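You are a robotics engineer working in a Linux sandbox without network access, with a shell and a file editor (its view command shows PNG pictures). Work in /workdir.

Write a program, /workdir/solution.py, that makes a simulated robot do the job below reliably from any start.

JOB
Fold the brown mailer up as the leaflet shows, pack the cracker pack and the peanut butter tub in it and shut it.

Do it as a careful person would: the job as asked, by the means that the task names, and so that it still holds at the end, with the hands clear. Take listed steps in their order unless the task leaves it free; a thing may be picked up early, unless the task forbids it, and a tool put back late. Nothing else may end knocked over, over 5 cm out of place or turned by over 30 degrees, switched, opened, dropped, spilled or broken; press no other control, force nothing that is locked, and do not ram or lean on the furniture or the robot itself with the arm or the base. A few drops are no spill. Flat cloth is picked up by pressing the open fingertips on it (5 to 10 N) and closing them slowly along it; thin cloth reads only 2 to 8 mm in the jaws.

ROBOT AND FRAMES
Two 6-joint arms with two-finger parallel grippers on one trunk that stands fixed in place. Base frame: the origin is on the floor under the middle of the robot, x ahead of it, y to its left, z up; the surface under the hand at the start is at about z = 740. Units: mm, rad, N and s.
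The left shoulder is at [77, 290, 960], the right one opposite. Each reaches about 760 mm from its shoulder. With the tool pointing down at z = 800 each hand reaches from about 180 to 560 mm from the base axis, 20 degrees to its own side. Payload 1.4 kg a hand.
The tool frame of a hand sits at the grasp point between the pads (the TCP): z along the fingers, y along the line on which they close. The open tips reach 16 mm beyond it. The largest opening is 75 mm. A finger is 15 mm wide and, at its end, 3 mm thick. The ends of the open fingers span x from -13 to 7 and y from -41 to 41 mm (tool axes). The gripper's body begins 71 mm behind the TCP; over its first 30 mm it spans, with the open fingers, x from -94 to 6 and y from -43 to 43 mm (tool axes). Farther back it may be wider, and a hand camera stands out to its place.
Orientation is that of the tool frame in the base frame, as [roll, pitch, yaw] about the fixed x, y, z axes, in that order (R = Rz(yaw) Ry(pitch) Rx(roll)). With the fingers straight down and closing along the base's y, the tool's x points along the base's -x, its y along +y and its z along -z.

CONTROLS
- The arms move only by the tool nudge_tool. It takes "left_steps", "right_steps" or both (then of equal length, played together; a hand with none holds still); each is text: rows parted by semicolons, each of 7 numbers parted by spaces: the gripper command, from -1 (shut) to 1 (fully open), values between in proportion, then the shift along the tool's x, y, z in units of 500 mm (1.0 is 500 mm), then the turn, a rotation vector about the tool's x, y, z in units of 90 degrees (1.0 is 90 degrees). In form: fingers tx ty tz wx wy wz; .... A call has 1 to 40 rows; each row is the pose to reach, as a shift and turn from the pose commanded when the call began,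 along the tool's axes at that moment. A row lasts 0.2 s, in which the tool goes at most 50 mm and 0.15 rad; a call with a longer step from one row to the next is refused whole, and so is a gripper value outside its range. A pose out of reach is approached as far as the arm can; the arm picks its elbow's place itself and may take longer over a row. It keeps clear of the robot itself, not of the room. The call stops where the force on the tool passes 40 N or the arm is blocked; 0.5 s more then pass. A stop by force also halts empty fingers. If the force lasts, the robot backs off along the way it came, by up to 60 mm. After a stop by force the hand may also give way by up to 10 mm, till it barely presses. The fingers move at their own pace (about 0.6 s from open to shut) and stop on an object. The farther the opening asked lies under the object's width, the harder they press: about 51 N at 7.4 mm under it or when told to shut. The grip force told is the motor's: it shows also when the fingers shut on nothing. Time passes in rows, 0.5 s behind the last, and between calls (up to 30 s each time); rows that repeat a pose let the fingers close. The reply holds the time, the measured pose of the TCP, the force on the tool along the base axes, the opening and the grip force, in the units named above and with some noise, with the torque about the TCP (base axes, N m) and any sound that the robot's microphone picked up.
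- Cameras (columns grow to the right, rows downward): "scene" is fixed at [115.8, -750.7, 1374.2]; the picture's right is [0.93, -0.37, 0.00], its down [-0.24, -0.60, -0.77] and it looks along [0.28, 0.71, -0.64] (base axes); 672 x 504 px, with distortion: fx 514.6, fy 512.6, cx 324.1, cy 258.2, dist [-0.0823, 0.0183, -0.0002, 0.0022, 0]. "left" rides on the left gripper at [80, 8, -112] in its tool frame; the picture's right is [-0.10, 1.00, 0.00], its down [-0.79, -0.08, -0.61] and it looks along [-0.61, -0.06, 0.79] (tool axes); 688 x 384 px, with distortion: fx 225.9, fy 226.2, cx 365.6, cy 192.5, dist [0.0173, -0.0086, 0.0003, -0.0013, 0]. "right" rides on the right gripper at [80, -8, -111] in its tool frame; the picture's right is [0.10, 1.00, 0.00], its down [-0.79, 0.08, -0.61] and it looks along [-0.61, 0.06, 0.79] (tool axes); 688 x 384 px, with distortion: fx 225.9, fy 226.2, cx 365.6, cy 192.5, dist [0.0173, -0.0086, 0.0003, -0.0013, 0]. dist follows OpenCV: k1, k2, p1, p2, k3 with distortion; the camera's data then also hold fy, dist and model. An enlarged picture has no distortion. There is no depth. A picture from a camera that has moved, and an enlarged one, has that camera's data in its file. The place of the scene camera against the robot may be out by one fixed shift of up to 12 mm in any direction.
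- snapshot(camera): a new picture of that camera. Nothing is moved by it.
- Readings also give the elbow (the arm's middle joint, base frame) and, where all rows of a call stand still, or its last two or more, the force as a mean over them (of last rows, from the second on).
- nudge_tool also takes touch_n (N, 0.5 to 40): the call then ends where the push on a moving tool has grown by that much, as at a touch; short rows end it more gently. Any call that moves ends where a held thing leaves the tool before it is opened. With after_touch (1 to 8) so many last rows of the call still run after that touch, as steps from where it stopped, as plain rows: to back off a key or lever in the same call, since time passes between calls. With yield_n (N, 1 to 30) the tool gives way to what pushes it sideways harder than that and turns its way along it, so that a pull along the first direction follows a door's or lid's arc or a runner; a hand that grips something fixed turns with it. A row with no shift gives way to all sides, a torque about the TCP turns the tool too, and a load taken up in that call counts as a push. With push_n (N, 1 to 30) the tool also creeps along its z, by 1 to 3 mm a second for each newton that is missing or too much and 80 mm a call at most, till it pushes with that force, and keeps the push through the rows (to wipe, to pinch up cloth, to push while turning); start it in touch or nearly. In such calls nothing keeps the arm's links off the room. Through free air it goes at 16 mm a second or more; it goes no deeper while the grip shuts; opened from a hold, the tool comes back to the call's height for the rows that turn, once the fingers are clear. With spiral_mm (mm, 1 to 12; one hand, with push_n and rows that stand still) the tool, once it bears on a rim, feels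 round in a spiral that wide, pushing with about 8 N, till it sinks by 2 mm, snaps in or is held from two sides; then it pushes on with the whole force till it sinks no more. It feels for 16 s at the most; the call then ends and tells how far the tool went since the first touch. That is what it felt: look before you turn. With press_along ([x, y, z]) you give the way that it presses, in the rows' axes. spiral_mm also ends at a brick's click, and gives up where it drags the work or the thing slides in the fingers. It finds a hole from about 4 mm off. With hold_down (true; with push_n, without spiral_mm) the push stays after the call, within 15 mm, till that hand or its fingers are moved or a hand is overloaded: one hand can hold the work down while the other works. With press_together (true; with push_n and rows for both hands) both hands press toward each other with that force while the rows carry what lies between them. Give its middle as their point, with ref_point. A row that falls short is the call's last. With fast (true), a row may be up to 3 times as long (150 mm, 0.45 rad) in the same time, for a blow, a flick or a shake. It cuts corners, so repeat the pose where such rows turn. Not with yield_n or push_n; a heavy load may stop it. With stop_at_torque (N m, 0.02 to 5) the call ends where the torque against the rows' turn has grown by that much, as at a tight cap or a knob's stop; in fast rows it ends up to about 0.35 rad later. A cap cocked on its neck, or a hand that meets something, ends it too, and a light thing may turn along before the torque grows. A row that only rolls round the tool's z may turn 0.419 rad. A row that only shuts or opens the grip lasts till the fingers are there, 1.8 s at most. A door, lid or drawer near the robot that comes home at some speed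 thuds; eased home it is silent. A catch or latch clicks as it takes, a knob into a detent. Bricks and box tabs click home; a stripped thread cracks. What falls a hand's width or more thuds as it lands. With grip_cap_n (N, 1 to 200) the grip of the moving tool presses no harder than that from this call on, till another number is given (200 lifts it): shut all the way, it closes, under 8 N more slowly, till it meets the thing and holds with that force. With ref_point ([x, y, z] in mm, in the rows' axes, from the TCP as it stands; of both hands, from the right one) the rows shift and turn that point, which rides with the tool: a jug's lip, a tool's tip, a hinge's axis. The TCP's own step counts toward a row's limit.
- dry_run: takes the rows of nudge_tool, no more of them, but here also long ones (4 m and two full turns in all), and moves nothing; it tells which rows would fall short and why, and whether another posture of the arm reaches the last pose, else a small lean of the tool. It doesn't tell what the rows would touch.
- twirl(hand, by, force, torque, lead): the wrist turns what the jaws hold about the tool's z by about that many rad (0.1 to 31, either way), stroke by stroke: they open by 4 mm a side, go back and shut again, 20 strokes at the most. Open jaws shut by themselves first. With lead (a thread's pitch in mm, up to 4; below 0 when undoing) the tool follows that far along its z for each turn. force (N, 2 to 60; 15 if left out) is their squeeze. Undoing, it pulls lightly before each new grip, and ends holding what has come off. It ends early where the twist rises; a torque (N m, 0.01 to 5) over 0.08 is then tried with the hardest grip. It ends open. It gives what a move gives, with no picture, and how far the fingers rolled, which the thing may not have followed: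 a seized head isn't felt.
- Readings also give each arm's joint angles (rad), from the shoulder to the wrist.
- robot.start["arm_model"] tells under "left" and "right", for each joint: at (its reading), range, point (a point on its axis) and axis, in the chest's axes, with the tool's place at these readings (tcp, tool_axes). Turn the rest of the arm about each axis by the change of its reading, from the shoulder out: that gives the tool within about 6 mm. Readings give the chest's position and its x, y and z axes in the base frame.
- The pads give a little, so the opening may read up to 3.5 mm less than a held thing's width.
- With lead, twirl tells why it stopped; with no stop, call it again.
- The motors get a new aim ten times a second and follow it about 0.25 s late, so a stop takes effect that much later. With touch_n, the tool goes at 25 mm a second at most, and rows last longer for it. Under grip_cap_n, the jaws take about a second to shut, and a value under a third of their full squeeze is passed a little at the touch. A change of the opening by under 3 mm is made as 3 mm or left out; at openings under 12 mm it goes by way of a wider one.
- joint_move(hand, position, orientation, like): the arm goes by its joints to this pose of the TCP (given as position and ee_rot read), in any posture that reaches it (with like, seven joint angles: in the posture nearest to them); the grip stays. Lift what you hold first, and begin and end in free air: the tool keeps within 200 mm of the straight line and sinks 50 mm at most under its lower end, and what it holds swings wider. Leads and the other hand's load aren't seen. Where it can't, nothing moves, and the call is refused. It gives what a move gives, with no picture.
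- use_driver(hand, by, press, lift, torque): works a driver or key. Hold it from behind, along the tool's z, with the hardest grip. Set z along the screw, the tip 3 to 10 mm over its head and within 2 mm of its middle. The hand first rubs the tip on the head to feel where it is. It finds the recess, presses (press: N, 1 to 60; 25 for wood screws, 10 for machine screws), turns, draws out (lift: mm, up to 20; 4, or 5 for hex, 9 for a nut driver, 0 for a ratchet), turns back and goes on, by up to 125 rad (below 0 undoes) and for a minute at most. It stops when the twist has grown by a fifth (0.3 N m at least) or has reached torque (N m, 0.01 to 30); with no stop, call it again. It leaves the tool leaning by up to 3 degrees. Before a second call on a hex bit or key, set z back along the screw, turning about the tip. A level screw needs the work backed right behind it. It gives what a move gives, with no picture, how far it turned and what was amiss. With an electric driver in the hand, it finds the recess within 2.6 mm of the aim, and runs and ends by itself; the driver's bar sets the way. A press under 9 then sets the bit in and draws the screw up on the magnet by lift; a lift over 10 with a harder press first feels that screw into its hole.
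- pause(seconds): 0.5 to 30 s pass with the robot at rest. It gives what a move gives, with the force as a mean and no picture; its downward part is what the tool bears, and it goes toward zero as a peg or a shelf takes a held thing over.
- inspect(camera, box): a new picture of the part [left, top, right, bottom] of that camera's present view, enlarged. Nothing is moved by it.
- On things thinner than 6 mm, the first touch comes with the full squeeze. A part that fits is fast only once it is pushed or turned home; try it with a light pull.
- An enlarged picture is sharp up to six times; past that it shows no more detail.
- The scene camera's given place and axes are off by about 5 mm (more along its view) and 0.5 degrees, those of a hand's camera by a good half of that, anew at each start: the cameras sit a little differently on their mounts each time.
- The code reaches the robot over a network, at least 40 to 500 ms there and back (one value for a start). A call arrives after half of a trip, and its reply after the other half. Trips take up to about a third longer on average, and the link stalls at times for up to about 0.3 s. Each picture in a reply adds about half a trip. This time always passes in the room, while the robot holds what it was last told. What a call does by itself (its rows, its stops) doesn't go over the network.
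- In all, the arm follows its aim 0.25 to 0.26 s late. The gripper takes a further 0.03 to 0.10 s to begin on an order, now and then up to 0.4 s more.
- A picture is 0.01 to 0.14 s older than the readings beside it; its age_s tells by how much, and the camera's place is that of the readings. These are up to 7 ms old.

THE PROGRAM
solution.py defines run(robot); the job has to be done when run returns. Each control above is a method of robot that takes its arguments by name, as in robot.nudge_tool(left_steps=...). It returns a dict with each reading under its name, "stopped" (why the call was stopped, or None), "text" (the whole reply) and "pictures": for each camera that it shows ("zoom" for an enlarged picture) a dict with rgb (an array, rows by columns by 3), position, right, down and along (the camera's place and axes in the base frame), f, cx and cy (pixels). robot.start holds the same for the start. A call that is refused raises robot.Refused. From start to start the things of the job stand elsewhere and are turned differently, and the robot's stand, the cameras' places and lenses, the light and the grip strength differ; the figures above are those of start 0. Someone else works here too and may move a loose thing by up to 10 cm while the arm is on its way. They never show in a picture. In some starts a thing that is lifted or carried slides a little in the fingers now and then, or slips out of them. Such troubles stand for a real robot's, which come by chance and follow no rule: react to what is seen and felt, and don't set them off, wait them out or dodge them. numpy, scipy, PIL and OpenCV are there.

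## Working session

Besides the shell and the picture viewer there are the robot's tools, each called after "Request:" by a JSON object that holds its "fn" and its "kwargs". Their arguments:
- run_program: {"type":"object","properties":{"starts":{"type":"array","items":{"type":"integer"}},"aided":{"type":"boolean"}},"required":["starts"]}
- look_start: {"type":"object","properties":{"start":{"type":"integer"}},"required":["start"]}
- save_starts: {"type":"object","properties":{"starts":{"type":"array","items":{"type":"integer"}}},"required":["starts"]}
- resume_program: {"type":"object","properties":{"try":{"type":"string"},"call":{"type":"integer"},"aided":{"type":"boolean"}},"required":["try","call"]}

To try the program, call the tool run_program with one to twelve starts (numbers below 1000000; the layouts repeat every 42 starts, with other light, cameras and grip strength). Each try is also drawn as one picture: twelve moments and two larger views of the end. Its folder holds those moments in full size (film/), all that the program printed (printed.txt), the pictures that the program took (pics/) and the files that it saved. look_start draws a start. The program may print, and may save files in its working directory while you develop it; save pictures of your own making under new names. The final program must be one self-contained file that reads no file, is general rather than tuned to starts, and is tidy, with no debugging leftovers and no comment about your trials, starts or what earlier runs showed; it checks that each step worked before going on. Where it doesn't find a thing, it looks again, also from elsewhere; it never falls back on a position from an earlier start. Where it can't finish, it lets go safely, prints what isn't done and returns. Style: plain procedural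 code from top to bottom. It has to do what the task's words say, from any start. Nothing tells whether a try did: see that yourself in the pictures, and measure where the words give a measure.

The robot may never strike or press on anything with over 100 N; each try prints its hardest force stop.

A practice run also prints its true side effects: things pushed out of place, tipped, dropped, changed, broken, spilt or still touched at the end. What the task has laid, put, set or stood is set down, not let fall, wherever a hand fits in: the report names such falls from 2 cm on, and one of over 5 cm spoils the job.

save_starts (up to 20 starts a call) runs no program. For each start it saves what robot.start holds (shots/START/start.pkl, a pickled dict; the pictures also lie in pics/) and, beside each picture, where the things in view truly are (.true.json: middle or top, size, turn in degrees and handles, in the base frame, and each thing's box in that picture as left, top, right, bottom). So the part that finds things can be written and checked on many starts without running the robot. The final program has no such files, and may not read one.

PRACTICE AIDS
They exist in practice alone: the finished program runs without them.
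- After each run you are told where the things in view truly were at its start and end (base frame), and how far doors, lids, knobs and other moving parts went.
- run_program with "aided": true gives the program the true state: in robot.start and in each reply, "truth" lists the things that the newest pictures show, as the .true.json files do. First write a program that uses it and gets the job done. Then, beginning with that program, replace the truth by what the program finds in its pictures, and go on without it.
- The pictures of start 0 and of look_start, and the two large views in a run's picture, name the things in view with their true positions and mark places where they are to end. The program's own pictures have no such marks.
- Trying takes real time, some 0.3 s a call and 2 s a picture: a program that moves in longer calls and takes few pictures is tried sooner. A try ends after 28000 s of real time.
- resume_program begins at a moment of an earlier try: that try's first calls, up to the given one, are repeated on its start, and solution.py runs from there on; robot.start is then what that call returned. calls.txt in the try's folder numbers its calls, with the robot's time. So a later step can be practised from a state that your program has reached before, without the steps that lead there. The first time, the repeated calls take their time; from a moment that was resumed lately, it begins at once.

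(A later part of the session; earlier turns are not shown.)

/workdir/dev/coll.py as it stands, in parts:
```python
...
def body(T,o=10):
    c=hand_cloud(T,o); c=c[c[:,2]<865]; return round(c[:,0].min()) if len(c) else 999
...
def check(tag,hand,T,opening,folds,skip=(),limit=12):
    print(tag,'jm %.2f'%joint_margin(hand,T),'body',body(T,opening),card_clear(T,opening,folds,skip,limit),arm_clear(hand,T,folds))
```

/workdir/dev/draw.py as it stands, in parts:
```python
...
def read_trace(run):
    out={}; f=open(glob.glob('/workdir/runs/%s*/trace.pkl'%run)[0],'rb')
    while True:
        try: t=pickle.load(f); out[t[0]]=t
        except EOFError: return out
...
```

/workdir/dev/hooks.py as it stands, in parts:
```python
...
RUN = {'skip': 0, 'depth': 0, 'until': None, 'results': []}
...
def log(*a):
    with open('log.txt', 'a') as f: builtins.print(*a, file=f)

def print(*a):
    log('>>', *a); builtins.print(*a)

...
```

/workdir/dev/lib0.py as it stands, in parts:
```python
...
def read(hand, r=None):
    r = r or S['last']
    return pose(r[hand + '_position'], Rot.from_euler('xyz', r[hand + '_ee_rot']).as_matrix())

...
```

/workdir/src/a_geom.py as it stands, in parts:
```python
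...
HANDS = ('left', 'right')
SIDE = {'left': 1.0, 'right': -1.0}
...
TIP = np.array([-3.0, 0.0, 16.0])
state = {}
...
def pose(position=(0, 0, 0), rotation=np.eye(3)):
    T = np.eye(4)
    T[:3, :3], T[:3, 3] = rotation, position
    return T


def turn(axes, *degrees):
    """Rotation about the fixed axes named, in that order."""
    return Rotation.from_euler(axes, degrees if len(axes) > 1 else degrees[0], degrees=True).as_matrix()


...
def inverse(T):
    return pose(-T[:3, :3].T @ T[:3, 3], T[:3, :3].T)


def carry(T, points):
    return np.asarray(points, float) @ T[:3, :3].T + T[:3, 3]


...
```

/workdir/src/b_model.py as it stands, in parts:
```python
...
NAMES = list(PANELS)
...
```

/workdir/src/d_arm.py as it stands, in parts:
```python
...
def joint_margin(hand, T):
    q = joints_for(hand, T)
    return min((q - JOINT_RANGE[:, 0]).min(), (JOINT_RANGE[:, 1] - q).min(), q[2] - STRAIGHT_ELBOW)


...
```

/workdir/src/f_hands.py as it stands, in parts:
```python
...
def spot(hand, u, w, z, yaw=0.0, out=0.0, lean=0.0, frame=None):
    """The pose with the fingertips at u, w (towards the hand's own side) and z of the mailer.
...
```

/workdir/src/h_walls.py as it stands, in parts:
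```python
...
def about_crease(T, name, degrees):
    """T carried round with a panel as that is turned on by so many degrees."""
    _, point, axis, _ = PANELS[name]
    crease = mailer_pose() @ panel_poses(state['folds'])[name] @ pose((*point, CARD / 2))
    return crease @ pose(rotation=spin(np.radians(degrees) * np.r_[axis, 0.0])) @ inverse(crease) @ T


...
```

```bash
cd /workdir && cat > dev/ev.sh <<'E'
#!/bin/bash
# dev/ev.sh RUNprefix : only the notable events of each start
for d in /workdir/runs/$1*; do echo "#### $(basename $d)"; 
grep -E 'STOP|REACH|LIMIT|REFUSED|BAD|!!|^>>|-> False|NONE|^  prise|^  push_over|slide_mailer c|seat_tabs|roll_inner_wall [lr]|sweep_wings c|squeeze_corner c|tuck_flap c|^== (shut_lid|hold_back|pack_good p)|spot_in_tray' $d/log.txt | grep -v 'held thing' | sed -E 's/  */ /g; s/ err \[[^]]*\]//; s/hand out of reach, approached as far as the arm can//; s/ (l|r)(fe|be|o)=(89|90|91)//g' | cut -c1-${2:-130}; done
E
chmod +x dev/ev.sh; for s in 0 6 15; do dev/ev.sh 081_start$s; done
```

```text
#### 081_start0
 REACH 34 survey<square_blank right : row 9 (row 9: the arm would meet the other arm; short by 3.0 mm and 0.052 rad)
 prise left left back ear c51 box [278 -10 0] lbe=20
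 push_over left c63 box [278 -10 0] lbe=92
 prise right right back ear c75 box [277 -11 0] rbe=21
 push_over right c86 box [277 -10 0] rbe=94
 prise right front c132 box [375 -4 -1] F=16
 STOP 144 push_over<fold_front_wall in row 13 (left hand): the force on the tool passed its limit at 40 N (t
 push_over right c145 box [381 -5 2] 
 prise right front c159 box [386 -7 3] F=23 B=38
 push_over right c171 box [390 -8 5] F=94 lfe=-43 rfe=-43
== hold_back_wall t=486 c223 box [385 0 0] F=82 B=86 rfe=92
 roll_inner_wall right c234 box [398 2 6] F=86 lbe=86 rt=74 ri=98
 seat_tabs right -> True c251 box [397 2 5] F=88 B=88 rt=80 ri=101
 look c257 r ok [0.6] 0s L=6(-1)!! F=69(88)!! lfe=95(91)
 look c267 l ok [0.72] 1s F=80(88)!! lfe=87(91)
 roll_inner_wall left c278 box [398 2 5] lt=80 li=99
 seat_tabs left -> True c283 box [398 2 5] lt=82
 look c294 lr ok [0.73] 1s L=4(-1)!!
 look c309 lr ok [0.71] 0s L=6(-1)!! lt=86(90) li=94(89)
 look c319 r ok [0.66] 0s L=6(-1)!! lt=86(90) li=94(89)
 good c327 cracke spot_in_tray<pack_good [-0.8 -5.8 0.2] true [401. -20. 752. -84.]
 good c346 peanut spot_in_tray<pack_good [-0.6 1.9 0. ] true [ 395. 59. 755. -107.]
== pack_good peanut butter tub t=732 c347 box [398 0 6] F=89 B=89 lt=90 li=89 rt=87 ri=93 rw=13
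 LIMIT 369 right [0.3, 0.87, 0.38, 1.77, 0.88, -1.31] pinch 1507
 LIMIT 370 right [0.31, 0.84, 0.46, 1.5, 0.89, -1.29] pinch 1508
 pinch -> False c374 box [402 1 6] B=91 L=2 T=2
 LIMIT 377 right [0.3, 0.87, 0.38, 1.75, 0.88, -1.3] unpinch 1515
 LIMIT 385 right [0.3, 0.72, 0.63, 1.62, 0.89, -1.3] pinch 1507
 look c407 lr ok [0.8] 1s L=1(-1) lt=86(90) li=94(89) lw=94(89)!! rw=90(89)
 look c416 l ok [0.83] 0s L=67(65) T=99(104) lt=86(90) li=94(89) lw=95(89)!!
 look c421 lr ok [0.71] 2s L=94(91) T=83(89)!! lt=86(90) li=94(89) lw=95(89)!!
== shut_lid t=890 c421 box [393 0 3] F=89 B=91 L=91 T=89 lt=90 li=89 lw=89 rt=86 ri=93 rw=89
>> The mailer is folded, packed and shut.
#### 081_start6
 put_down cracker pack -> False c21 box [390 78 -9] 
 prise left left back ear c52 box [371 11 1] lbe=20
 push_over left c65 box [371 11 1] lbe=94
 prise right right back ear c77 box [370 12 1] rbe=19
 push_over right c88 box [370 12 1] rbe=95
 prise right front c100 box [369 12 0] F=7
 prise right front c112 box [367 11 0] F=20
 push_over right c124 box [370 10 2] F=94 lfe=-42 rfe=-42
== hold_back_wall t=413 c176 box [377 10 2] F=82 B=84 lfe=92 rfe=92
 roll_inner_wall right c187 box [373 14 -1] rt=74 ri=98
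 seat_tabs right -> True c199 box [375 14 0] rt=80 ri=100
 look c205 r ok [0.73] 0s lbe=87(92)!!
 look c215 l ok [0.69] 1s F=78(88)!!
 roll_inner_wall left c226 box [376 13 0] lt=77 li=93
 seat_tabs left -> True c233 box [376 11 0] lt=80 li=100
 good c279 cracke spot_in_tray<pack_good [ 8.1 -5.1 -2. ] true [379. -14. 752. 90.]
 good c297 peanut spot_in_tray<pack_good [10.3 -3.2 0. ] true [ 380. 68. 755. -130.]
== pack_good peanut butter tub t=676 c298 box [376 12 0] F=89 B=89 lt=90 li=90 rt=84 ri=95
 LIMIT 320 right [0.31, 0.65, 0.76, 1.53, 0.89, -1.16] pinch 1507
 look c355 lr ok [0.73] 2s L=94(91) T=83(89)!!
== shut_lid t=813 c355 box [371 3 1] F=89 B=91 L=91 T=89 lt=89 li=90 lw=89 rt=84 ri=96 rw=91
>> The mailer is folded, packed and shut.
#### 081_start15
 prise left left back ear c54 box [289 10 1] lbe=20
 push_over left c65 box [289 10 1] lbe=92
 prise right right back ear c78 box [288 10 1] rbe=18
 push_over right c89 box [288 10 1] rbe=93
 prise right front c136 box [367 5 -1] F=16
 push_over right c150 box [388 -1 10] F=19
 prise right front c172 box [370 -2 2] F=24
 push_over right c184 box [372 -2 3] F=95 lfe=-44 rfe=-44
== hold_back_wall t=493 c235 box [380 1 0] F=82 B=86 lfe=88
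 roll_inner_wall right c245 box [395 -1 7] F=86 lbe=86 rbe=92 rt=80 ri=87
 seat_tabs right -> True c277 box [392 2 4] F=88 B=88 lbe=88 ri=100
 look c282 r ok [0.63] 0s L=6(-1)!! B=94(88)!! F=70(88)!! lfe=94(88)!!
 look c291 l ok [0.68] 1s F=77(88)!! lfe=84(88)
 roll_inner_wall left c302 box [394 1 4] lt=80 li=99
 seat_tabs left -> True c307 box [394 1 4] lt=82
 look c318 lr ok [0.73] 1s L=8(-1)!!
 look c333 lr ok [0.71] 0s L=10(-0)!! lt=86(91) li=94(88)!!
 look c343 r ok [0.66] 0s L=10(-0)!! lt=86(91) li=94(88)!!
 good c351 cracke spot_in_tray<pack_good [12.6 -1.1 0.7] true [400. -24. 752. -86.]
 look c362 l ok [0.73] 0s L=5(-0)!! lt=86(91) li=94(88)!!
 good c370 peanut spot_in_tray<pack_good [12.3 1.1 0. ] true [393. 59. 755. -59.]
== pack_good peanut butter tub t=750 c371 box [394 -1 5] F=89 B=89 lt=91 li=88 rt=88 ri=91 rw=15
 look c374 lr ok [0.74] 1s L=1(-0) T=-5(-0) lt=86(91) li=94(88)!!
 look c391 lr ok [0.8] 2s T=-3(-0) lt=86(91) li=94(88)!! lw=61(61) rw=62(63)
 LIMIT 395 right [0.28, 0.88, 0.38, 1.78, 0.88, -1.32] pinch 1507
 pinch -> False c400 box [397 0 6] B=91 L=2 T=2
 LIMIT 403 right [0.29, 0.88, 0.38, 1.75, 0.88, -1.32] unpinch 1515
 look c407 lr ok [0.45, 0.45, 0.45] 6s L=6(1) T=-3(2) lt=86(91) li=94(88)!!
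 LIMIT 411 right [0.3, 0.67, 0.73, 1.55, 0.9, -1.31] pinch 1507
 look c425 lr ok [0.81] 1s L=4(0) T=66(67) lt=86(91) li=94(88)!!
 look c435 lr ok [0.81] 1s L=2(1) lt=86(91) li=94(88)!! lw=91(88) rw=91(89)
 look c441 l ok [0.84] 1s L=14(11) T=124(125) lt=86(91) li=94(88)!! lw=92(88)
 look c444 l ok [0.78] 1s L=68(65) T=99(104) lt=86(91) li=94(88)!! lw=94(89)!!
 look c449 lr ok [0.74] 2s L=94(91) T=83(89)!! lt=86(91) li=94(88)!! lw=94(89)
== shut_lid t=908 c449 box [396 -3 3] F=89 B=91 L=91 T=89 lt=91 li=88 lw=89 rt=87 ri=92 rw=89
>> The mailer is folded, packed and shut.
```

```bash
cd /workdir && cat > dev/tr.py <<'E'
"""python3 dev/tr.py RUN from to hands [folds..] : per call tip place (estimated frame), opening, box, folds"""
import sys,re; sys.path.insert(0,'/workdir/dev')
from draw import *
run=sys.argv[1]; tr=read_trace(run); txt=open(glob.glob('/workdir/runs/%s*/texts.txt'%run)[0]).read()
who={int(m[1]):m[2] for m in re.finditer(r'^#(\d+) \S+ (\S*)',txt,re.M)}
AB={n:((n[0].upper() if n!='flap' else 'T') if ' ' not in n else ''.join(w[0] for w in n.split())) for n in NAMES[1:]}
for c in range(int(sys.argv[2]),int(sys.argv[3])+1):
    if c not in tr: continue
    _,truth,fresh,tools,op,est=tr[c]; m=truth['brown mailer']; M=pose((*est[:2],740),turn('z',est[2]))
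    s='%d %-14s box %.0f %.0f %.0f'%(c,who.get(c,'').split('<')[0][:14],*m['centre'][:2],m['yaw']+90)+(' tilt%s'%m['tilt'] if m.get('tilt') else '')
    for h in HANDS:
        if h[0] in sys.argv[4]: s+=' %s(%.1f %.1f %.1f) o%.1f'%(h[0],*(carry(inverse(M)@tools[h],TIP)*(1,SIDE[h],1)),op[h])
    print(s,' '.join('%s=%.0f'%(AB[n],truth[n]['now']) for n in NAMES[1:] if AB[n] in sys.argv[5:] and n in truth))
E
python3 dev/tr.py 081_start19 162 169 r F; python3 dev/tr.py 081_start19 174 180 r F; python3 dev/tr.py 081_start8 101 107 r F;  python3 dev/tr.py 081_start8 112 119 r F; python3 dev/tr.py 081_start6 94 100 r F; python3 dev/tr.py 081_start6 106 112 r F;  python3 dev/tr.py 081_start0 126 132 r F
```

```text
162 prise          box 384 2 -1 r(-100.3 50.8 91.4) o75.0 F=0
163 prise          box 384 2 -1 r(-99.9 49.2 15.2) o75.0 F=0
164 settle         box 384 2 -1 r(-101.0 50.6 9.3) o75.0 F=0
165 prise          box 384 2 -1 r(-103.9 50.6 2.1) o74.7 F=0
166 set_grip       box 383 2 -1 r(-105.2 51.6 1.9) o62.3 F=0
167 prise          box 381 2 -1 r(-93.4 49.8 17.1) o50.2 F=0
168 set_grip       box 381 2 -1 r(-100.6 48.9 25.5) o74.1 F=0
169 prise          box 381 2 -1 r(-100.2 49.6 100.5) o75.0 F=0
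174 prise          box 381 2 -1 r(-101.8 49.5 13.1) o75.0 F=0
175 settle         box 381 2 -1 r(-100.9 49.7 10.1) o75.0 F=0
176 prise          box 381 2 -1 r(-104.2 49.7 2.2) o74.7 F=0
177 set_grip       box 380 2 -1 r(-105.9 50.7 2.0) o60.5 F=0
178 prise          box 378 2 -2 r(-93.3 48.7 17.1) o48.4 F=0
179 set_grip       box 378 2 -2 r(-101.2 47.7 25.6) o74.1 F=0
180 prise          box 378 2 -2 r(-100.7 49.4 101.2) o75.0 F=0
101 prise          box 413 -9 -2 r(-100.4 48.0 14.5) o74.6 F=0
102 settle         box 413 -9 -2 r(-101.1 50.4 10.5) o74.6 F=0
103 prise          box 413 -9 -2 r(-105.6 52.5 -1.1) o74.6 F=0
104 set_grip       box 413 -9 -2 r(-105.2 53.1 -1.1) o73.1 F=0
105 prise          box 409 -9 -2 r(-91.3 52.4 13.1) o49.4 F=0
106 set_grip       box 409 -9 -2 r(-99.2 52.2 20.9) o73.4 F=0
107 prise          box 408 -10 -2 r(-100.4 49.3 101.0) o74.5 F=0
112 prise          box 408 -10 -2 r(-101.3 49.1 15.3) o75.0 F=0
113 settle         box 408 -10 -2 r(-101.6 49.5 10.7) o75.0 F=0
114 settle         box 408 -10 -2 r(-101.6 50.2 9.3) o75.0 F=0
115 prise          box 408 -10 -2 r(-105.1 51.4 -0.9) o75.0 F=0
116 set_grip       box 407 -10 -2 r(-103.2 52.0 -0.9) o66.6 F=0
117 prise          box 407 -10 -2 r(-91.2 51.3 19.4) o65.4 F=42
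118 set_grip       box 407 -10 -2 r(-94.2 51.0 22.5) o73.9 F=16
119 prise          box 407 -10 -2 r(-100.1 50.4 101.2) o75.0 F=16
94 prise          box 369 12 1 r(-100.0 49.2 13.4) o75.0 F=0
95 settle         box 369 12 1 r(-101.2 49.1 10.2) o75.0 F=0
96 prise          box 369 12 1 r(-104.0 49.7 3.0) o74.9 F=0
97 set_grip       box 369 12 1 r(-103.1 50.5 3.0) o71.3 F=0
98 prise          box 369 12 0 r(-85.3 50.1 18.5) o51.5 F=7
99 set_grip       box 369 12 0 r(-92.6 49.8 26.1) o73.8 F=7
100 prise          box 369 12 0 r(-100.4 49.4 101.9) o75.0 F=7
106 settle         box 369 12 0 r(-101.8 49.5 10.9) o75.0 F=7
107 settle         box 369 12 0 r(-101.0 50.1 10.9) o75.0 F=7
108 prise          box 369 12 0 r(-103.6 50.4 3.0) o74.9 F=7
109 set_grip       box 368 12 0 r(-103.4 50.6 2.9) o69.8 F=7
110 prise          box 368 11 0 r(-91.3 50.8 23.1) o64.6 F=50
111 set_grip       box 368 11 0 r(-93.9 50.6 25.9) o73.4 F=20
112 prise          box 367 11 0 r(-99.9 49.2 102.5) o74.6 F=20
126 settle         box 376 -4 0 r(-100.2 49.5 11.6) o74.7 F=0
127 settle         box 376 -4 0 r(-101.2 50.0 10.0) o74.7 F=0
128 prise          box 376 -4 0 r(-103.8 50.3 3.2) o74.7 F=0
129 set_grip       box 375 -4 -1 r(-102.7 50.8 3.2) o68.7 F=0
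130 prise          box 375 -4 -1 r(-91.0 50.8 27.4) o65.4 F=42
131 set_grip       box 375 -4 -1 r(-93.4 50.7 30.2) o73.5 F=16
132 prise          box 375 -4 -1 r(-100.5 50.4 100.8) o74.4 F=16
```

```bash
cd /workdir && cat > /tmp/c1.py <<'E'
exec(open('/workdir/dev/coll.py').read())
for back,ears in ((0,92),(41,90)):
 state['folds']=F={'back':back,'left back ear':ears,'right back ear':ears}
 for x in (350,370,390,410):
  state['x'][66:]=(x,0,0)
  for w,yaw,out in ((50,90,8),(75,90,8)):
    A=spot('right',-101,w,2,yaw,out,2.2)
    if back==0: print(x,w,out,'body',body(A,75),[round(joint_margin('right',about_crease(A,'front',a)),2) for a in (0,30,40,45,50,55,60,65)])
    elif x==390: check('b41 w%d'%w,'right',about_crease(A,'front',58),66,dict(F,front=58),limit=20)
E
python3 /tmp/c1.py; python3 dev/tr.py 081_start15 140 151 lr F;  python3 dev/tr.py 081_start15 175 184 lr F
```

```text
350 50 8 body 185 [np.float64(0.89), np.float64(0.59), np.float64(0.35), np.float64(0.22), np.float64(0.09), np.float64(-0.06), np.float64(-0.22), np.float64(-0.4)]
350 75 8 body 185 [np.float64(0.79), np.float64(0.61), np.float64(0.37), np.float64(0.25), np.float64(0.12), np.float64(-0.02), np.float64(-0.16), np.float64(-0.32)]
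370 50 8 body 205 [np.float64(0.94), np.float64(0.53), np.float64(0.28), np.float64(0.14), np.float64(-0.0), np.float64(-0.16), np.float64(-0.35), np.float64(-0.57)]
370 75 8 body 205 [np.float64(0.85), np.float64(0.55), np.float64(0.31), np.float64(0.17), np.float64(0.04), np.float64(-0.11), np.float64(-0.27), np.float64(-0.47)]
390 50 8 body 225 [np.float64(1.0), np.float64(0.47), np.float64(0.2), np.float64(0.05), np.float64(-0.11), np.float64(-0.31), np.float64(-0.51), np.float64(-0.58)]
390 75 8 body 225 [np.float64(0.91), np.float64(0.49), np.float64(0.23), np.float64(0.09), np.float64(-0.06), np.float64(-0.22), np.float64(-0.43), np.float64(-0.6)]
410 50 8 body 245 [np.float64(1.07), np.float64(0.4), np.float64(0.11), np.float64(-0.05), np.float64(-0.25), np.float64(-0.45), np.float64(-0.52), np.float64(-0.6)]
410 75 8 body 245 [np.float64(0.98), np.float64(0.43), np.float64(0.15), np.float64(0.0), np.float64(-0.17), np.float64(-0.39), np.float64(-0.54), np.float64(-0.61)]
b41 w50 jm -0.48 body 285 {'floor': -2, 'front': -2, 'right back ear': 16} {'motor:back': 6, 'motor:lid': 3, 'link:back': 21, 'link:lid': 19}
b41 w75 jm -0.34 body 285 {'floor': -2, 'front': -2, 'right back ear': 2, 'right outer': 16} {'motor:back': 5, 'motor:lid': 3, 'link:back': 21, 'link:lid': 19}
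140 fold_front_wal box 367 5 -1 l(31.9 56.8 113.1) o0.0 r(-98.3 89.6 110.7) o0.0 F=16
141 press_down     box 367 5 -1 l(31.3 55.4 22.7) o0.0 r(-98.3 89.6 110.7) o0.0 F=16
142 press_down     box 367 5 -1 l(26.6 60.9 0.1) o0.0 r(-98.4 89.6 110.6) o0.0 F=16
143 push_over      box 367 5 -1 l(26.5 61.0 0.1) o0.0 r(-104.8 63.7 16.9) o69.5 F=16
144 push_over      box 367 5 -1 l(26.6 61.1 0.1) o0.0 r(-105.0 63.4 8.0) o69.5 F=14
145 settle         box 367 5 -1 l(26.6 61.1 -0.0) o0.0 r(-105.5 63.6 7.5) o69.5 F=12
146 settle         box 367 5 -1 l(26.6 61.1 -0.0) o0.0 r(-105.2 63.9 7.0) o69.5 F=9
147 settle         box 367 5 -1 l(26.7 61.1 -0.0) o0.0 r(-105.7 63.5 6.4) o69.2 F=6
148 push_over      box 388 -1 10 l(34.0 60.0 -0.0) o0.0 r(1.5 78.0 4.7) o31.5 F=19
149 push_over      box 388 -1 10 l(34.0 60.1 -0.0) o0.0 r(-49.2 65.6 57.9) o50.5 F=19
150 push_over      box 388 -1 10 l(34.0 60.1 -0.0) o0.0 r(-55.3 66.2 96.1) o50.5 F=19
151 lift_off       box 388 -1 10 l(31.4 58.9 105.4) o0.0 r(-55.2 66.2 96.0) o50.5 F=19
175 take_view      box 370 -2 2 l(-30.2 155.2 128.4) o0.0 r(-30.5 155.2 129.3) o0.0 F=24
176 fold_front_wal box 370 -2 2 l(31.8 56.8 114.7) o0.0 r(-100.3 90.6 108.4) o0.0 F=24
177 press_down     box 370 -2 2 l(31.6 55.7 26.0) o0.0 r(-100.6 90.7 108.3) o0.0 F=24
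178 press_down     box 370 -2 2 l(25.2 63.2 -0.2) o0.0 r(-100.7 90.7 108.2) o0.0 F=24
179 push_over      box 370 -2 2 l(25.3 63.2 -0.2) o0.0 r(-102.9 63.2 26.0) o69.9 F=24
180 push_over      box 370 -2 2 l(25.3 63.2 -0.2) o0.0 r(-103.0 62.8 13.8) o69.9 F=24
181 settle         box 370 -2 2 l(25.3 63.2 -0.2) o0.0 r(-103.5 64.2 11.6) o69.9 F=24
182 push_over      box 372 -2 3 l(26.2 63.1 -0.1) o0.0 r(-3.1 64.9 26.5) o31.9 F=152
183 push_over      box 372 -2 3 l(25.9 62.9 0.1) o0.0 r(-6.2 64.0 34.2) o31.5 F=144
184 push_over      box 372 -2 3 l(25.9 62.9 0.1) o0.0 r(-55.2 66.3 95.3) o49.8 F=95
```

```bash
cd /workdir && python3 dev/tr.py 081_start15 235 277 r F B ro rt ri rfe rbe | cut -c1-140 | awk 'NR<16 || NR%3==0';  python3 dev/tr.py 081_start15 292 307 l F B lo lt li lfe lbe | cut -c1-140
```

```text
235 take_view      box 380 1 0 r(-29.8 155.4 127.3) o0.0 F=82 B=86 rfe=91 rbe=90 ro=0 rt=0 ri=-0
236 raise_side     box 380 1 0 tilt3 r(-28.8 156.9 127.4) o0.0 F=82 B=87 rfe=91 rbe=90 ro=0 rt=0 ri=-0
237 raise_side     box 380 1 0 tilt2 r(8.8 248.8 46.8) o74.9 F=82 B=87 rfe=91 rbe=90 ro=0 rt=0 ri=-0
238 raise_side     box 380 1 0 tilt3 r(7.9 210.1 27.0) o74.9 F=82 B=87 rfe=91 rbe=90 ro=0 rt=0 ri=-0
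239 raise_side     box 380 0 0 r(7.5 208.9 37.2) o74.9 F=82 B=87 rfe=91 rbe=90 ro=7 rt=4 ri=3
240 raise_side     box 379 1 -1 r(11.6 66.7 114.3) o74.9 F=82 B=87 rfe=91 rbe=91 ro=90 rt=11 ri=8
241 break_top_crea box 379 1 -1 r(14.2 66.9 106.9) o74.9 F=82 B=87 rfe=92 rbe=95 ro=91 rt=14 ri=10
242 break_top_crea box 373 5 -4 r(1.7 48.9 84.6) o74.9 F=82 B=87 rfe=95 rbe=102 ro=91 rt=82 ri=25
243 break_top_crea box 373 5 -4 r(5.9 147.0 176.7) o74.9 F=84 B=87 rfe=95 rbe=102 ro=91 rt=42 ri=9
244 roll_inner_wal box 373 5 -4 r(8.3 205.1 88.9) o39.9 F=84 B=87 rfe=95 rbe=93 ro=50 rt=42 ri=9
245 roll_inner_wal box 395 -1 7 r(20.2 101.5 28.3) o20.5 F=86 B=87 rfe=91 rbe=92 ro=90 rt=80 ri=87
246 seat_tabs      box 395 -1 7 r(20.8 102.2 28.3) o20.5 F=86 B=87 rfe=91 rbe=92 ro=90 rt=80 ri=87
247 set_grip       box 394 0 6 r(20.0 103.8 29.2) o15.6 F=86 B=88 rfe=91 rbe=92 ro=90 rt=71 ri=102
248 set_grip       box 394 2 6 r(18.5 104.9 28.6) o10.3 F=86 B=88 rfe=90 rbe=90 ro=90 rt=71 ri=109
249 set_grip       box 394 2 6 r(18.6 104.5 28.6) o14.1 F=86 B=87 rfe=90 rbe=90 ro=90 rt=70 ri=109
252 set_grip       box 394 2 6 r(18.7 104.8 28.3) o10.3 F=86 B=88 rfe=90 rbe=90 ro=90 rt=70 ri=110
255 set_grip       box 393 2 5 r(19.5 103.7 28.4) o14.4 F=86 B=88 rfe=90 rbe=90 ro=90 rt=69 ri=109
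258 set_grip       box 393 2 5 r(19.2 104.4 28.3) o9.9 F=86 B=88 rfe=90 rbe=90 ro=90 rt=71 ri=110
261 let_go         box 393 2 5 r(18.0 104.1 28.1) o9.1 F=86 B=88 rfe=90 rbe=90 ro=90 rt=72 ri=108
264 seat_tabs      box 393 2 5 r(8.3 104.3 20.6) o16.3 F=86 B=88 rfe=90 rbe=90 ro=90 rt=73 ri=106
267 set_grip       box 393 2 5 r(7.8 105.1 20.7) o13.7 F=86 B=88 rfe=90 rbe=90 ro=90 rt=74 ri=105
270 set_grip       box 392 2 5 r(7.0 105.9 20.4) o10.3 F=86 B=88 rfe=90 rbe=90 ro=90 rt=76 ri=104
273 set_grip       box 392 2 5 r(7.3 105.6 20.3) o14.1 F=86 B=88 rfe=90 rbe=90 ro=90 rt=77 ri=102
276 set_grip       box 392 2 5 r(7.2 105.7 20.5) o10.3 F=86 B=88 rfe=90 rbe=90 ro=90 rt=78 ri=102
292 raise_side     box 393 2 4 tilt4 l(-35.1 155.6 127.7) o0.0 F=88 B=88 lfe=88 lbe=88 lo=0 lt=0 li=-0
293 raise_side     box 393 2 4 tilt4 l(7.0 246.1 46.1) o74.9 F=88 B=88 lfe=88 lbe=88 lo=0 lt=0 li=-0
294 raise_side     box 393 1 4 tilt4 l(7.6 206.4 29.4) o74.9 F=88 B=88 lfe=88 lbe=88 lo=0 lt=0 li=-0
295 raise_side     box 393 2 4 l(6.4 206.2 38.5) o74.9 F=88 B=88 lfe=88 lbe=88 lo=8 lt=4 li=3
296 raise_side     box 393 2 4 l(10.4 63.9 115.7) o74.9 F=88 B=88 lfe=90 lbe=90 lo=90 lt=12 li=9
297 break_top_crea box 393 2 4 l(13.7 65.1 106.3) o74.9 F=88 B=88 lfe=90 lbe=90 lo=90 lt=16 li=10
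298 break_top_crea box 392 1 5 l(-7.1 46.2 75.8) o74.9 F=88 B=88 lfe=90 lbe=90 lo=88 lt=98 li=15
299 break_top_crea box 393 1 5 l(5.2 147.9 176.1) o74.9 F=88 B=88 lfe=90 lbe=90 lo=88 lt=52 li=2
300 roll_inner_wal box 393 1 5 l(8.7 207.0 89.6) o39.9 F=88 B=88 lfe=90 lbe=90 lo=49 lt=52 li=2
301 roll_inner_wal box 395 1 4 l(10.3 100.0 21.4) o19.4 F=88 B=88 lfe=90 lbe=90 lo=90 lt=80 li=99
302 roll_inner_wal box 394 1 4 l(10.4 100.0 21.5) o19.4 F=88 B=88 lfe=90 lbe=90 lo=90 lt=80 li=99
303 seat_tabs      box 394 1 4 l(10.4 100.0 21.5) o19.4 F=89 B=88 lfe=90 lbe=90 lo=90 lt=80 li=99
304 set_grip       box 394 1 4 l(10.3 101.7 21.3) o14.4 F=89 B=88 lfe=90 lbe=90 lo=90 lt=80 li=99
305 set_grip       box 394 1 4 l(10.2 103.5 21.1) o8.7 F=89 B=88 lfe=90 lbe=90 lo=90 lt=81 li=99
306 set_grip       box 394 1 4 l(10.1 103.2 21.2) o14.1 F=89 B=88 lfe=90 lbe=90 lo=90 lt=81 li=98
307 set_grip       box 394 1 4 l(9.9 103.2 21.2) o9.1 F=89 B=88 lfe=90 lbe=90 lo=90 lt=82 li=98
```

```bash
cd /workdir && python3 dev/tr.py 081_start8 220 252 r F B ro rt ri rfe rbe | cut -c1-140 | awk 'NR<16 || NR%3==0'; python3 dev/draw.py 081_start8 228,231,252 rft 1.6 "(0,-80,50)"
```

```text
220 take_view      box 394 -7 -1 r(-30.0 154.7 130.7) o0.0 F=82 B=84 rfe=89 rbe=89 ro=0 rt=0 ri=-0
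221 raise_side     box 394 -7 -1 tilt3 r(-29.1 156.8 130.7) o0.0 F=82 B=85 rfe=89 rbe=89 ro=0 rt=0 ri=-0
222 raise_side     box 394 -7 -1 tilt3 r(9.8 247.9 48.4) o75.0 F=82 B=85 rfe=89 rbe=89 ro=0 rt=0 ri=-0
223 raise_side     box 394 -7 -1 tilt3 r(8.9 207.8 28.0) o75.0 F=82 B=85 rfe=89 rbe=89 ro=0 rt=0 ri=-0
224 raise_side     box 394 -7 -1 r(6.9 206.9 38.8) o75.0 F=82 B=84 rfe=89 rbe=89 ro=8 rt=4 ri=3
225 raise_side     box 393 -6 -2 r(11.3 65.6 115.3) o75.0 F=82 B=84 rfe=91 rbe=91 ro=90 rt=9 ri=7
226 break_top_crea box 393 -6 -2 r(13.6 65.3 108.1) o75.0 F=82 B=84 rfe=98 rbe=103 ro=91 rt=10 ri=8
227 break_top_crea box 387 -1 -5 r(0.1 46.2 86.3) o74.6 F=82 B=84 rfe=98 rbe=103 ro=91 rt=78 ri=14
228 break_top_crea box 387 -1 -5 r(7.1 147.0 177.0) o75.0 F=83 B=85 rfe=98 rbe=103 ro=91 rt=41 ri=2
229 roll_inner_wal box 387 -1 -5 r(10.6 206.2 91.1) o40.3 F=83 B=85 rfe=98 rbe=103 ro=50 rt=41 ri=2
230 roll_inner_wal box 396 -4 -2 tilt1 r(7.5 98.2 19.5) o20.0 F=85 B=85 rfe=90 rbe=90 ro=89 rt=78 ri=91
231 roll_inner_wal box 394 -4 -2 r(7.3 98.2 19.4) o18.6 F=85 B=85 rfe=90 rbe=90 ro=89 rt=77 ri=93
232 seat_tabs      box 394 -4 -2 r(7.3 98.2 19.4) o18.5 F=85 B=85 rfe=90 rbe=90 ro=89 rt=77 ri=93
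233 set_grip       box 396 -3 -2 r(7.7 100.7 19.5) o11.8 F=85 B=85 rfe=90 rbe=90 ro=90 rt=69 ri=108
234 set_grip       box 395 -4 -2 r(6.7 99.2 19.2) o13.4 F=85 B=85 rfe=90 rbe=90 ro=90 rt=70 ri=105
237 set_grip       box 395 -3 -2 r(6.7 102.0 19.3) o8.8 F=85 B=85 rfe=90 rbe=90 ro=90 rt=69 ri=111
240 set_grip       box 395 -3 -2 r(8.0 99.9 19.5) o13.9 F=85 B=85 rfe=90 rbe=90 ro=90 rt=69 ri=106
243 set_grip       box 395 -3 -2 r(7.7 101.7 19.8) o8.6 F=85 B=85 rfe=90 rbe=90 ro=90 rt=68 ri=112
246 set_grip       box 395 -3 -2 r(7.3 99.5 20.2) o13.9 F=85 B=86 rfe=90 rbe=90 ro=90 rt=69 ri=106
249 seat_tabs      box 395 -3 -2 r(3.5 102.6 17.4) o8.6 F=85 B=86 rfe=90 rbe=90 ro=90 rt=68 ri=112
252 seat_tabs      box 395 -3 -2 r(7.6 99.3 20.4) o15.8 F=85 B=86 rfe=90 rbe=90 ro=90 rt=69 ri=104
```

```bash
cd /workdir; wc -l src/*.py; cat src/z_run.py; cat src/a_geom.py
```

```text
   60 src/a_geom.py
  141 src/b_model.py
  164 src/c_vision.py
  221 src/d_arm.py
  182 src/e_look.py
   98 src/f_hands.py
   69 src/g_survey.py
  232 src/h_walls.py
  118 src/i_roll.py
  190 src/j_goods.py
  152 src/k_lid.py
   46 src/z_run.py
 1673 total


# ---------------------------------------------------------------- the job

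def withdraw():
    """Lets go of whatever card is held and takes both hands clear."""
    let_go(HANDS, 36)
    for hand in HANDS:
        move({hand: backed(aimed(hand), 60)}, step=15)
    for hand in HANDS:
        move({hand: spot(hand, 300, 330, 190, 30, frame=ON_TABLE)})


def run(robot):
    begin(robot)
    try:
        find_blank()
        survey((20, 130, 110, 80, 15, 0))
        places = {name: clear_away(name) for name in GOODS}
        square_blank()
        for hand in HANDS:
            fold_back_ear(hand)
        make_room_in_front()
        fold_front_wall()
        for hand in HANDS:
            fold_front_ear(hand)
        hold_back_wall()
        roll_side('right')
        change_holder()
        roll_side('left')
        leave_side_wall('right')
        measure()
        for hand in HANDS:
            press_top(hand)
        measure()
        for name, place in places.items():
            pack_good(name, place)
        measure_lid({'lid': (-9, 9)})
        bend_wings()
        bend_flap()
        tuck_wings()
        shut_lid()
        print('The mailer is folded, packed and shut.')
    except (Failure, robot.Refused) as reason:
        print('Not done:', reason)
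    withdraw()
import re

import cv2
import numpy as np
from scipy.optimize import least_squares
from scipy.spatial.distance import cdist
from scipy.spatial.transform import Rotation

HANDS = ('left', 'right')
SIDE = {'left': 1.0, 'right': -1.0}
TABLE = 740.0
DOWN = np.diag([-1.0, 1.0, -1.0])
TIP = np.array([-3.0, 0.0, 16.0])
state = {}


# ---------------------------------------------------------------- poses

def pose(position=(0, 0, 0), rotation=np.eye(3)):
    T = np.eye(4)
    T[:3, :3], T[:3, 3] = rotation, position
    return T


def turn(axes, *degrees):
    """Rotation about the fixed axes named, in that order."""
    return Rotation.from_euler(axes, degrees if len(axes) > 1 else degrees[0], degrees=True).as_matrix()


def spin(vector):
    return cv2.Rodrigues(np.asarray(vector, float))[0]


def rotvec(R):
    return Rotation.from_matrix(R).as_rotvec()


def inverse(T):
    return pose(-T[:3, :3].T @ T[:3, 3], T[:3, :3].T)


def carry(T, points):
    return np.asarray(points, float) @ T[:3, :3].T + T[:3, 3]


def between(A, B, t):
    return pose(A[:3, 3] + t * (B[:3, 3] - A[:3, 3]), A[:3, :3] @ spin(t * rotvec(A[:3, :3].T @ B[:3, :3])))


def apart(A, B):
    return np.linalg.norm(A[:3, 3] - B[:3, 3]), np.linalg.norm(rotvec(A[:3, :3].T @ B[:3, :3]))


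def twist(T):
    return np.r_[T[:3, 3], rotvec(T[:3, :3])]


def untwist(x):
    return pose(x[:3], spin(x[3:6]))
```

```bash
cd /workdir; cat src/d_arm.py
```

```text
# ---------------------------------------------------------------- the arms
# state['x'] holds all that is estimated from pictures, state['P'] its covariance: for each arm its joint offsets,
# sag, joint gains, base and camera mount errors; the scene camera's error; the mailer's x, y and turn.

JOINT_RANGE = np.array([[-2.58, 2.58], [-1.535, 2.059], [0.035, 3.054], [-1.535, 1.535], [0.035, 3.106], [-2.059, 2.059]])
JOINT_STIFFNESS = np.array([80, 80, 80, 10, 10, 10.0])
LINK_WEIGHT = np.array([14.4, 9.6, 4.6, 3.9, 7.8])
STRAIGHT_ELBOW = 0.45
WRIST_TO_TCP = np.array([44.0, 0.0, 166.3])
BLOCK = {'left': slice(0, 30), 'right': slice(30, 60), 'scene': slice(60, 66), 'mailer': slice(66, 69)}
MM_DEG = np.array([1, 1, 1, np.pi / 180, np.pi / 180, np.pi / 180])
ARM_MEAN = np.r_[np.zeros(6), 0, 0.05, 0.12, 0.4, 0.4, 0.4, np.zeros(18)]
ARM_SPREAD = np.r_[1, 1.5, 1.5, 3, 2.5, 3.5, 0.01, 0.08, 0.1, 0.4, 0.6, 0.6, 0.5, 0.4, 0.6, 0.6, 0.4, 0.2,
                   4, 4, 3, 0.4, 0.7, 0.1, 2, 2, 2, 0.3, 0.3, 0.3]


class Failure(Exception):
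    pass


def arm_chain(hand, q):
    """The tool's pose at joint angles q, with a point on each joint's axis and that axis."""
    s = SIDE[hand]
    R, p, points, axes = np.eye(3), np.array([60, 300 * s, 960.0]), [], []
    for link, axis, angle in (((0, 0, 0), (0, 0, -s), q[0]), ((20, 0, 0), (0, 1, 0), q[1]),
                              ((0, 0, 264), (0, 1, 0), q[2]), ((-60, 0, 245), (0, 1, 0), q[3] - np.pi / 2),
                              ((74, 0, 0), (0, 0, s), q[4] - np.pi / 2), ((0, 0, 0), (-s, 0, 0), q[5])):
        p = p + R @ link
        points.append(p)
        axes.append(R @ axis)
        R = R @ spin(np.multiply(axis, angle))
    R = R @ [[0, 0, 1], [0, 1, 0], [-1, 0, 0]]
    return pose(p + R @ WRIST_TO_TCP, R), np.array(points), np.array(axes)


def joints_for(hand, T):
    """Joint angles that give the tool pose T, or come as near as the arm's length allows."""
    s = SIDE[hand]
    wrist = T[:3, 3] - T[:3, :3] @ WRIST_TO_TCP - (60, 300 * s, 960)
    heading = np.arctan2(wrist[1], wrist[0])
    R = spin([0, 0, -heading]) @ T[:3, :3]
    pitch, swing = np.arctan2(-R[2, 2], R[0, 2]), np.arcsin(np.clip(R[1, 2], -1, 1))
    across = (spin([0, pitch, 0]) @ spin([0, 0, swing])).T @ R[:, 1]
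    out, up = np.hypot(*wrist[:2]) - 20 - 74 * np.cos(pitch), wrist[2] + 74 * np.sin(pitch)
    upper, fore = 264.0, np.hypot(245, 60)
    elbow = np.arccos(np.clip((out ** 2 + up ** 2 - upper ** 2 - fore ** 2) / (2 * upper * fore), -1, 0.99))
    shoulder = np.arctan2(out, up) - np.arctan2(fore * np.sin(elbow), upper + fore * np.cos(elbow))
    elbow += np.arctan2(60, 245)
    return np.array([-s * heading, shoulder, elbow, pitch - shoulder - elbow + np.pi / 2, np.pi / 2 + s * swing,
                     -s * np.arctan2(across[2], across[1])])


def joint_margin(hand, T):
    q = joints_for(hand, T)
    return min((q - JOINT_RANGE[:, 0]).min(), (JOINT_RANGE[:, 1] - q).min(), q[2] - STRAIGHT_ELBOW)


def joint_errors(hand, q, errors):
    T, p, axes = arm_chain(hand, q)
    centres = np.array([(p[1] + p[2]) / 2, (p[2] + p[3]) / 2, (p[3] + p[4]) / 2, p[4], carry(T, (-30, 0, -100))])
    lever = (centres[None] - p[:, None]) / 1000
    load = np.triu(lever[..., 0] * axes[:, 1:2] - lever[..., 1] * axes[:, :1], -1) @ LINK_WEIGHT
    return np.radians(errors[0] + errors[1] * load + errors[2] * (q - (0.5, 0.5, 1.5, 0.8, 1.5, 0.5)))


def base_error(hand, errors):
    base = pose((60, 300 * SIDE[hand], 960))
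    return base @ untwist(errors[3] * MM_DEG) @ inverse(base)


def true_tool(hand, reading, x=None):
    """Where the tool truly is when the robot reads this pose."""
    errors, q = (state['x'] if x is None else x)[BLOCK[hand]].reshape(5, 6), joints_for(hand, reading)
    return base_error(hand, errors) @ arm_chain(hand, q + joint_errors(hand, q, errors))[0]


def reading_for(hand, T):
    """The pose to command so that the tool truly gets to T."""
    errors = state['x'][BLOCK[hand]].reshape(5, 6)
    goal = joints_for(hand, inverse(base_error(hand, errors)) @ T)
    q = goal - joint_errors(hand, goal - joint_errors(hand, goal, errors), errors)
    return arm_chain(hand, np.clip(q, JOINT_RANGE[:, 0] + 0.015, JOINT_RANGE[:, 1] - 0.015))[0]


def pressing(hand, T, force, point=TIP):
    """The pose to aim at so that the soft arm, held at T, pushes with this force (base axes) at a point of the tool."""
    q = joints_for(hand, T)
    _, points, axes = arm_chain(hand, q)
    torques = np.cross(axes, (carry(T, point) - points) / 1000) @ force
    return arm_chain(hand, q + torques / JOINT_STIFFNESS)[0]


def reading(hand):
    reply = state['reply']
    return pose(reply[hand + '_position'], Rotation.from_euler('xyz', reply[hand + '_ee_rot']).as_matrix())


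def tool(hand):
    return true_tool(hand, reading(hand))


def aimed(hand):
    return true_tool(hand, state['command'][hand])


def begin(robot):
    state.update(robot=robot, reply=robot.start, opening={hand: 75.0 for hand in HANDS}, folds={}, latched=set(), unsure=set(), clicks=0,
                 x=np.r_[ARM_MEAN, ARM_MEAN, np.zeros(6), 360, 0, 0], random=np.random.default_rng(0),
                 P=np.diag(np.r_[ARM_SPREAD, ARM_SPREAD, 8, 8, 8, 0.5, 0.5, 0.5, 70, 90, 30] ** 2))
    state['command'] = {hand: reading(hand) for hand in HANDS}
    state['mount'] = {hand: inverse(reading(hand)) @ given_pose(robot.start['pictures'][hand]) for hand in HANDS}


# ---------------------------------------------------------------- moving

def on_the_way(hand, A, B, share):
    """A pose on the straight line from A to B; wide turns are made as the joints would make them."""
    T = between(A, B, share)
    if apart(A, B)[1] > 0.5 and share < 1:
        T[:3, :3] = arm_chain(hand, (1 - share) * joints_for(hand, A) + share * joints_for(hand, B))[0][:3, :3]
    return T


def plan_rows(paths, step):
    """One command and opening a row, taking the hands together through their lists of true poses and openings."""
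    rows = {hand: [(state['command'][hand], state['opening'][hand])] for hand in paths}
    at = {hand: (aimed(hand), state['opening'][hand]) for hand in paths}
    for k in range(max(len(path) for path in paths.values())):
        to = {hand: path[min(k, len(path) - 1)] for hand, path in paths.items()}
        gaps = np.array([apart(at[hand][0], to[hand][0]) for hand in paths])
        count = max(1, int(np.ceil((gaps / (step, min(0.13, step / 100))).max() - 0.01)))
        for share in np.arange(1, count + 1) / count:
            goals = {hand: reading_for(hand, on_the_way(hand, at[hand][0], to[hand][0], share)) for hand in paths}
            parts = int(max(np.divide(apart(rows[hand][-1][0], T), (48, 0.145)).max() for hand, T in goals.items())) + 1
            for hand, T in goals.items():
                opening = at[hand][1] + share * (to[hand][1] - at[hand][1])
                rows[hand] += [(between(rows[hand][-1][0], T, (i + 1) / parts), opening) for i in range(parts)]
        at = to
    return {hand: line[1:] for hand, line in rows.items()}


def with_openings(hand, path):
    """A pose, or a list of poses and (pose, opening) pairs, as a list of pairs."""
    opening, pairs = state['opening'][hand], []
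    for item in path if isinstance(path, list) else [path]:
        T, opening = item if isinstance(item, tuple) else (item, opening)
        pairs.append((T, opening))
    return pairs


def play(rows, options):
    """Sends up to 40 rows for each hand. Gives the number of rows that were played before any stop."""
    steps = {}
    for hand, line in rows.items():
        back = inverse(state['command'][hand])
        numbers = [np.r_[opening / 37.5 - 1, twist(back @ T) / np.repeat([500, np.pi / 2], 3)] for T, opening in line]
        steps[hand + '_steps'] = '; '.join(' '.join('%.5f' % n for n in row) for row in numbers)
    reply = state['reply'] = state['robot'].nudge_tool(**steps, **options)
    last = re.search(r'(?:stopped in|as far as the arm can:) row (\d+)', (reply['stopped'] or '') + reply['text'])
    done = int(last[1]) if last else len(line)
    state['clicks'] += reply['text'].count('click')
    for hand, line in rows.items():
        state['command'][hand], state['opening'][hand] = line[done - 1]
    for hand in HANDS:
        if reply['stopped'] or hand + ' hand out of reach' in reply['text']:
            state['command'][hand] = reading(hand)
            state['unsure'].add(hand)
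    return done


def move(paths, step=40.0, **options):
    """Plays a path for each hand named, in steps of so many millimetres. Gives False if a hand was blocked."""
    rows = plan_rows({hand: with_openings(hand, path) for hand, path in paths.items()}, step)
    waiting = {hand: (state['command'][hand], state['opening'][hand]) for hand in HANDS if hand not in paths}
    while len(next(iter(rows.values()))):
        done = play({hand: line[:40] for hand, line in rows.items()}, options)
        rows = {hand: line[done:] for hand, line in rows.items()}
        stopped = state['reply']['stopped']
        blocked = bool(stopped) and 'held thing' not in stopped or 'would meet' in state['reply']['text']
        if stopped or 'out of reach' in state['reply']['text']:
            goals = {**(waiting if stopped else {}), **{hand: line[0] for hand, line in rows.items() if line and not blocked}}
            if goals:
                play(plan_rows({hand: [(true_tool(hand, T), opening)] for hand, (T, opening) in goals.items()}, 10), {})
        if blocked:
            return False
    return True


def resync(hands):
    """After a stop the robot's command is only known roughly; in free air a move by the joints sets it anew."""
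    for hand in hands:
        T = state['command'][hand]
        if hand in state['unsure'] or apart(T, reading(hand))[0] > 10:
            try:
                state['reply'] = state['robot'].joint_move(
                    hand=hand, position=T[:3, 3].tolist(), like=list(state['reply'][hand + '_joint angles']),
                    orientation=Rotation.from_matrix(T[:3, :3]).as_euler('xyz').tolist())
                state['unsure'].discard(hand)
            except state['robot'].Refused:
                pass


def pause(seconds):
    state['reply'] = state['robot'].pause(seconds=seconds)


def set_grip(hand, opening, newtons=200):
    """Opens or shuts a hand where it stands, and gives the opening that it then reads."""
    move({hand: [(aimed(hand), opening)] * 5}, grip_cap_n=newtons)
    return state['reply'][hand + '_opening']


def settle(goals, tolerance=1.5, tries=3):
    """Works off the joints' friction: corrects the aim till the fingertips stand at their goals."""
    for _ in range(tries):
        misses = {hand: carry(goal, TIP) - carry(tool(hand), TIP) for hand, goal in goals.items()}
        off = {hand: miss for hand, miss in misses.items() if np.linalg.norm(miss) > tolerance}
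        if not off:
            return
        move({hand: pose(0.8 * np.clip(miss, -8, 8)) @ aimed(hand) for hand, miss in off.items()})
```

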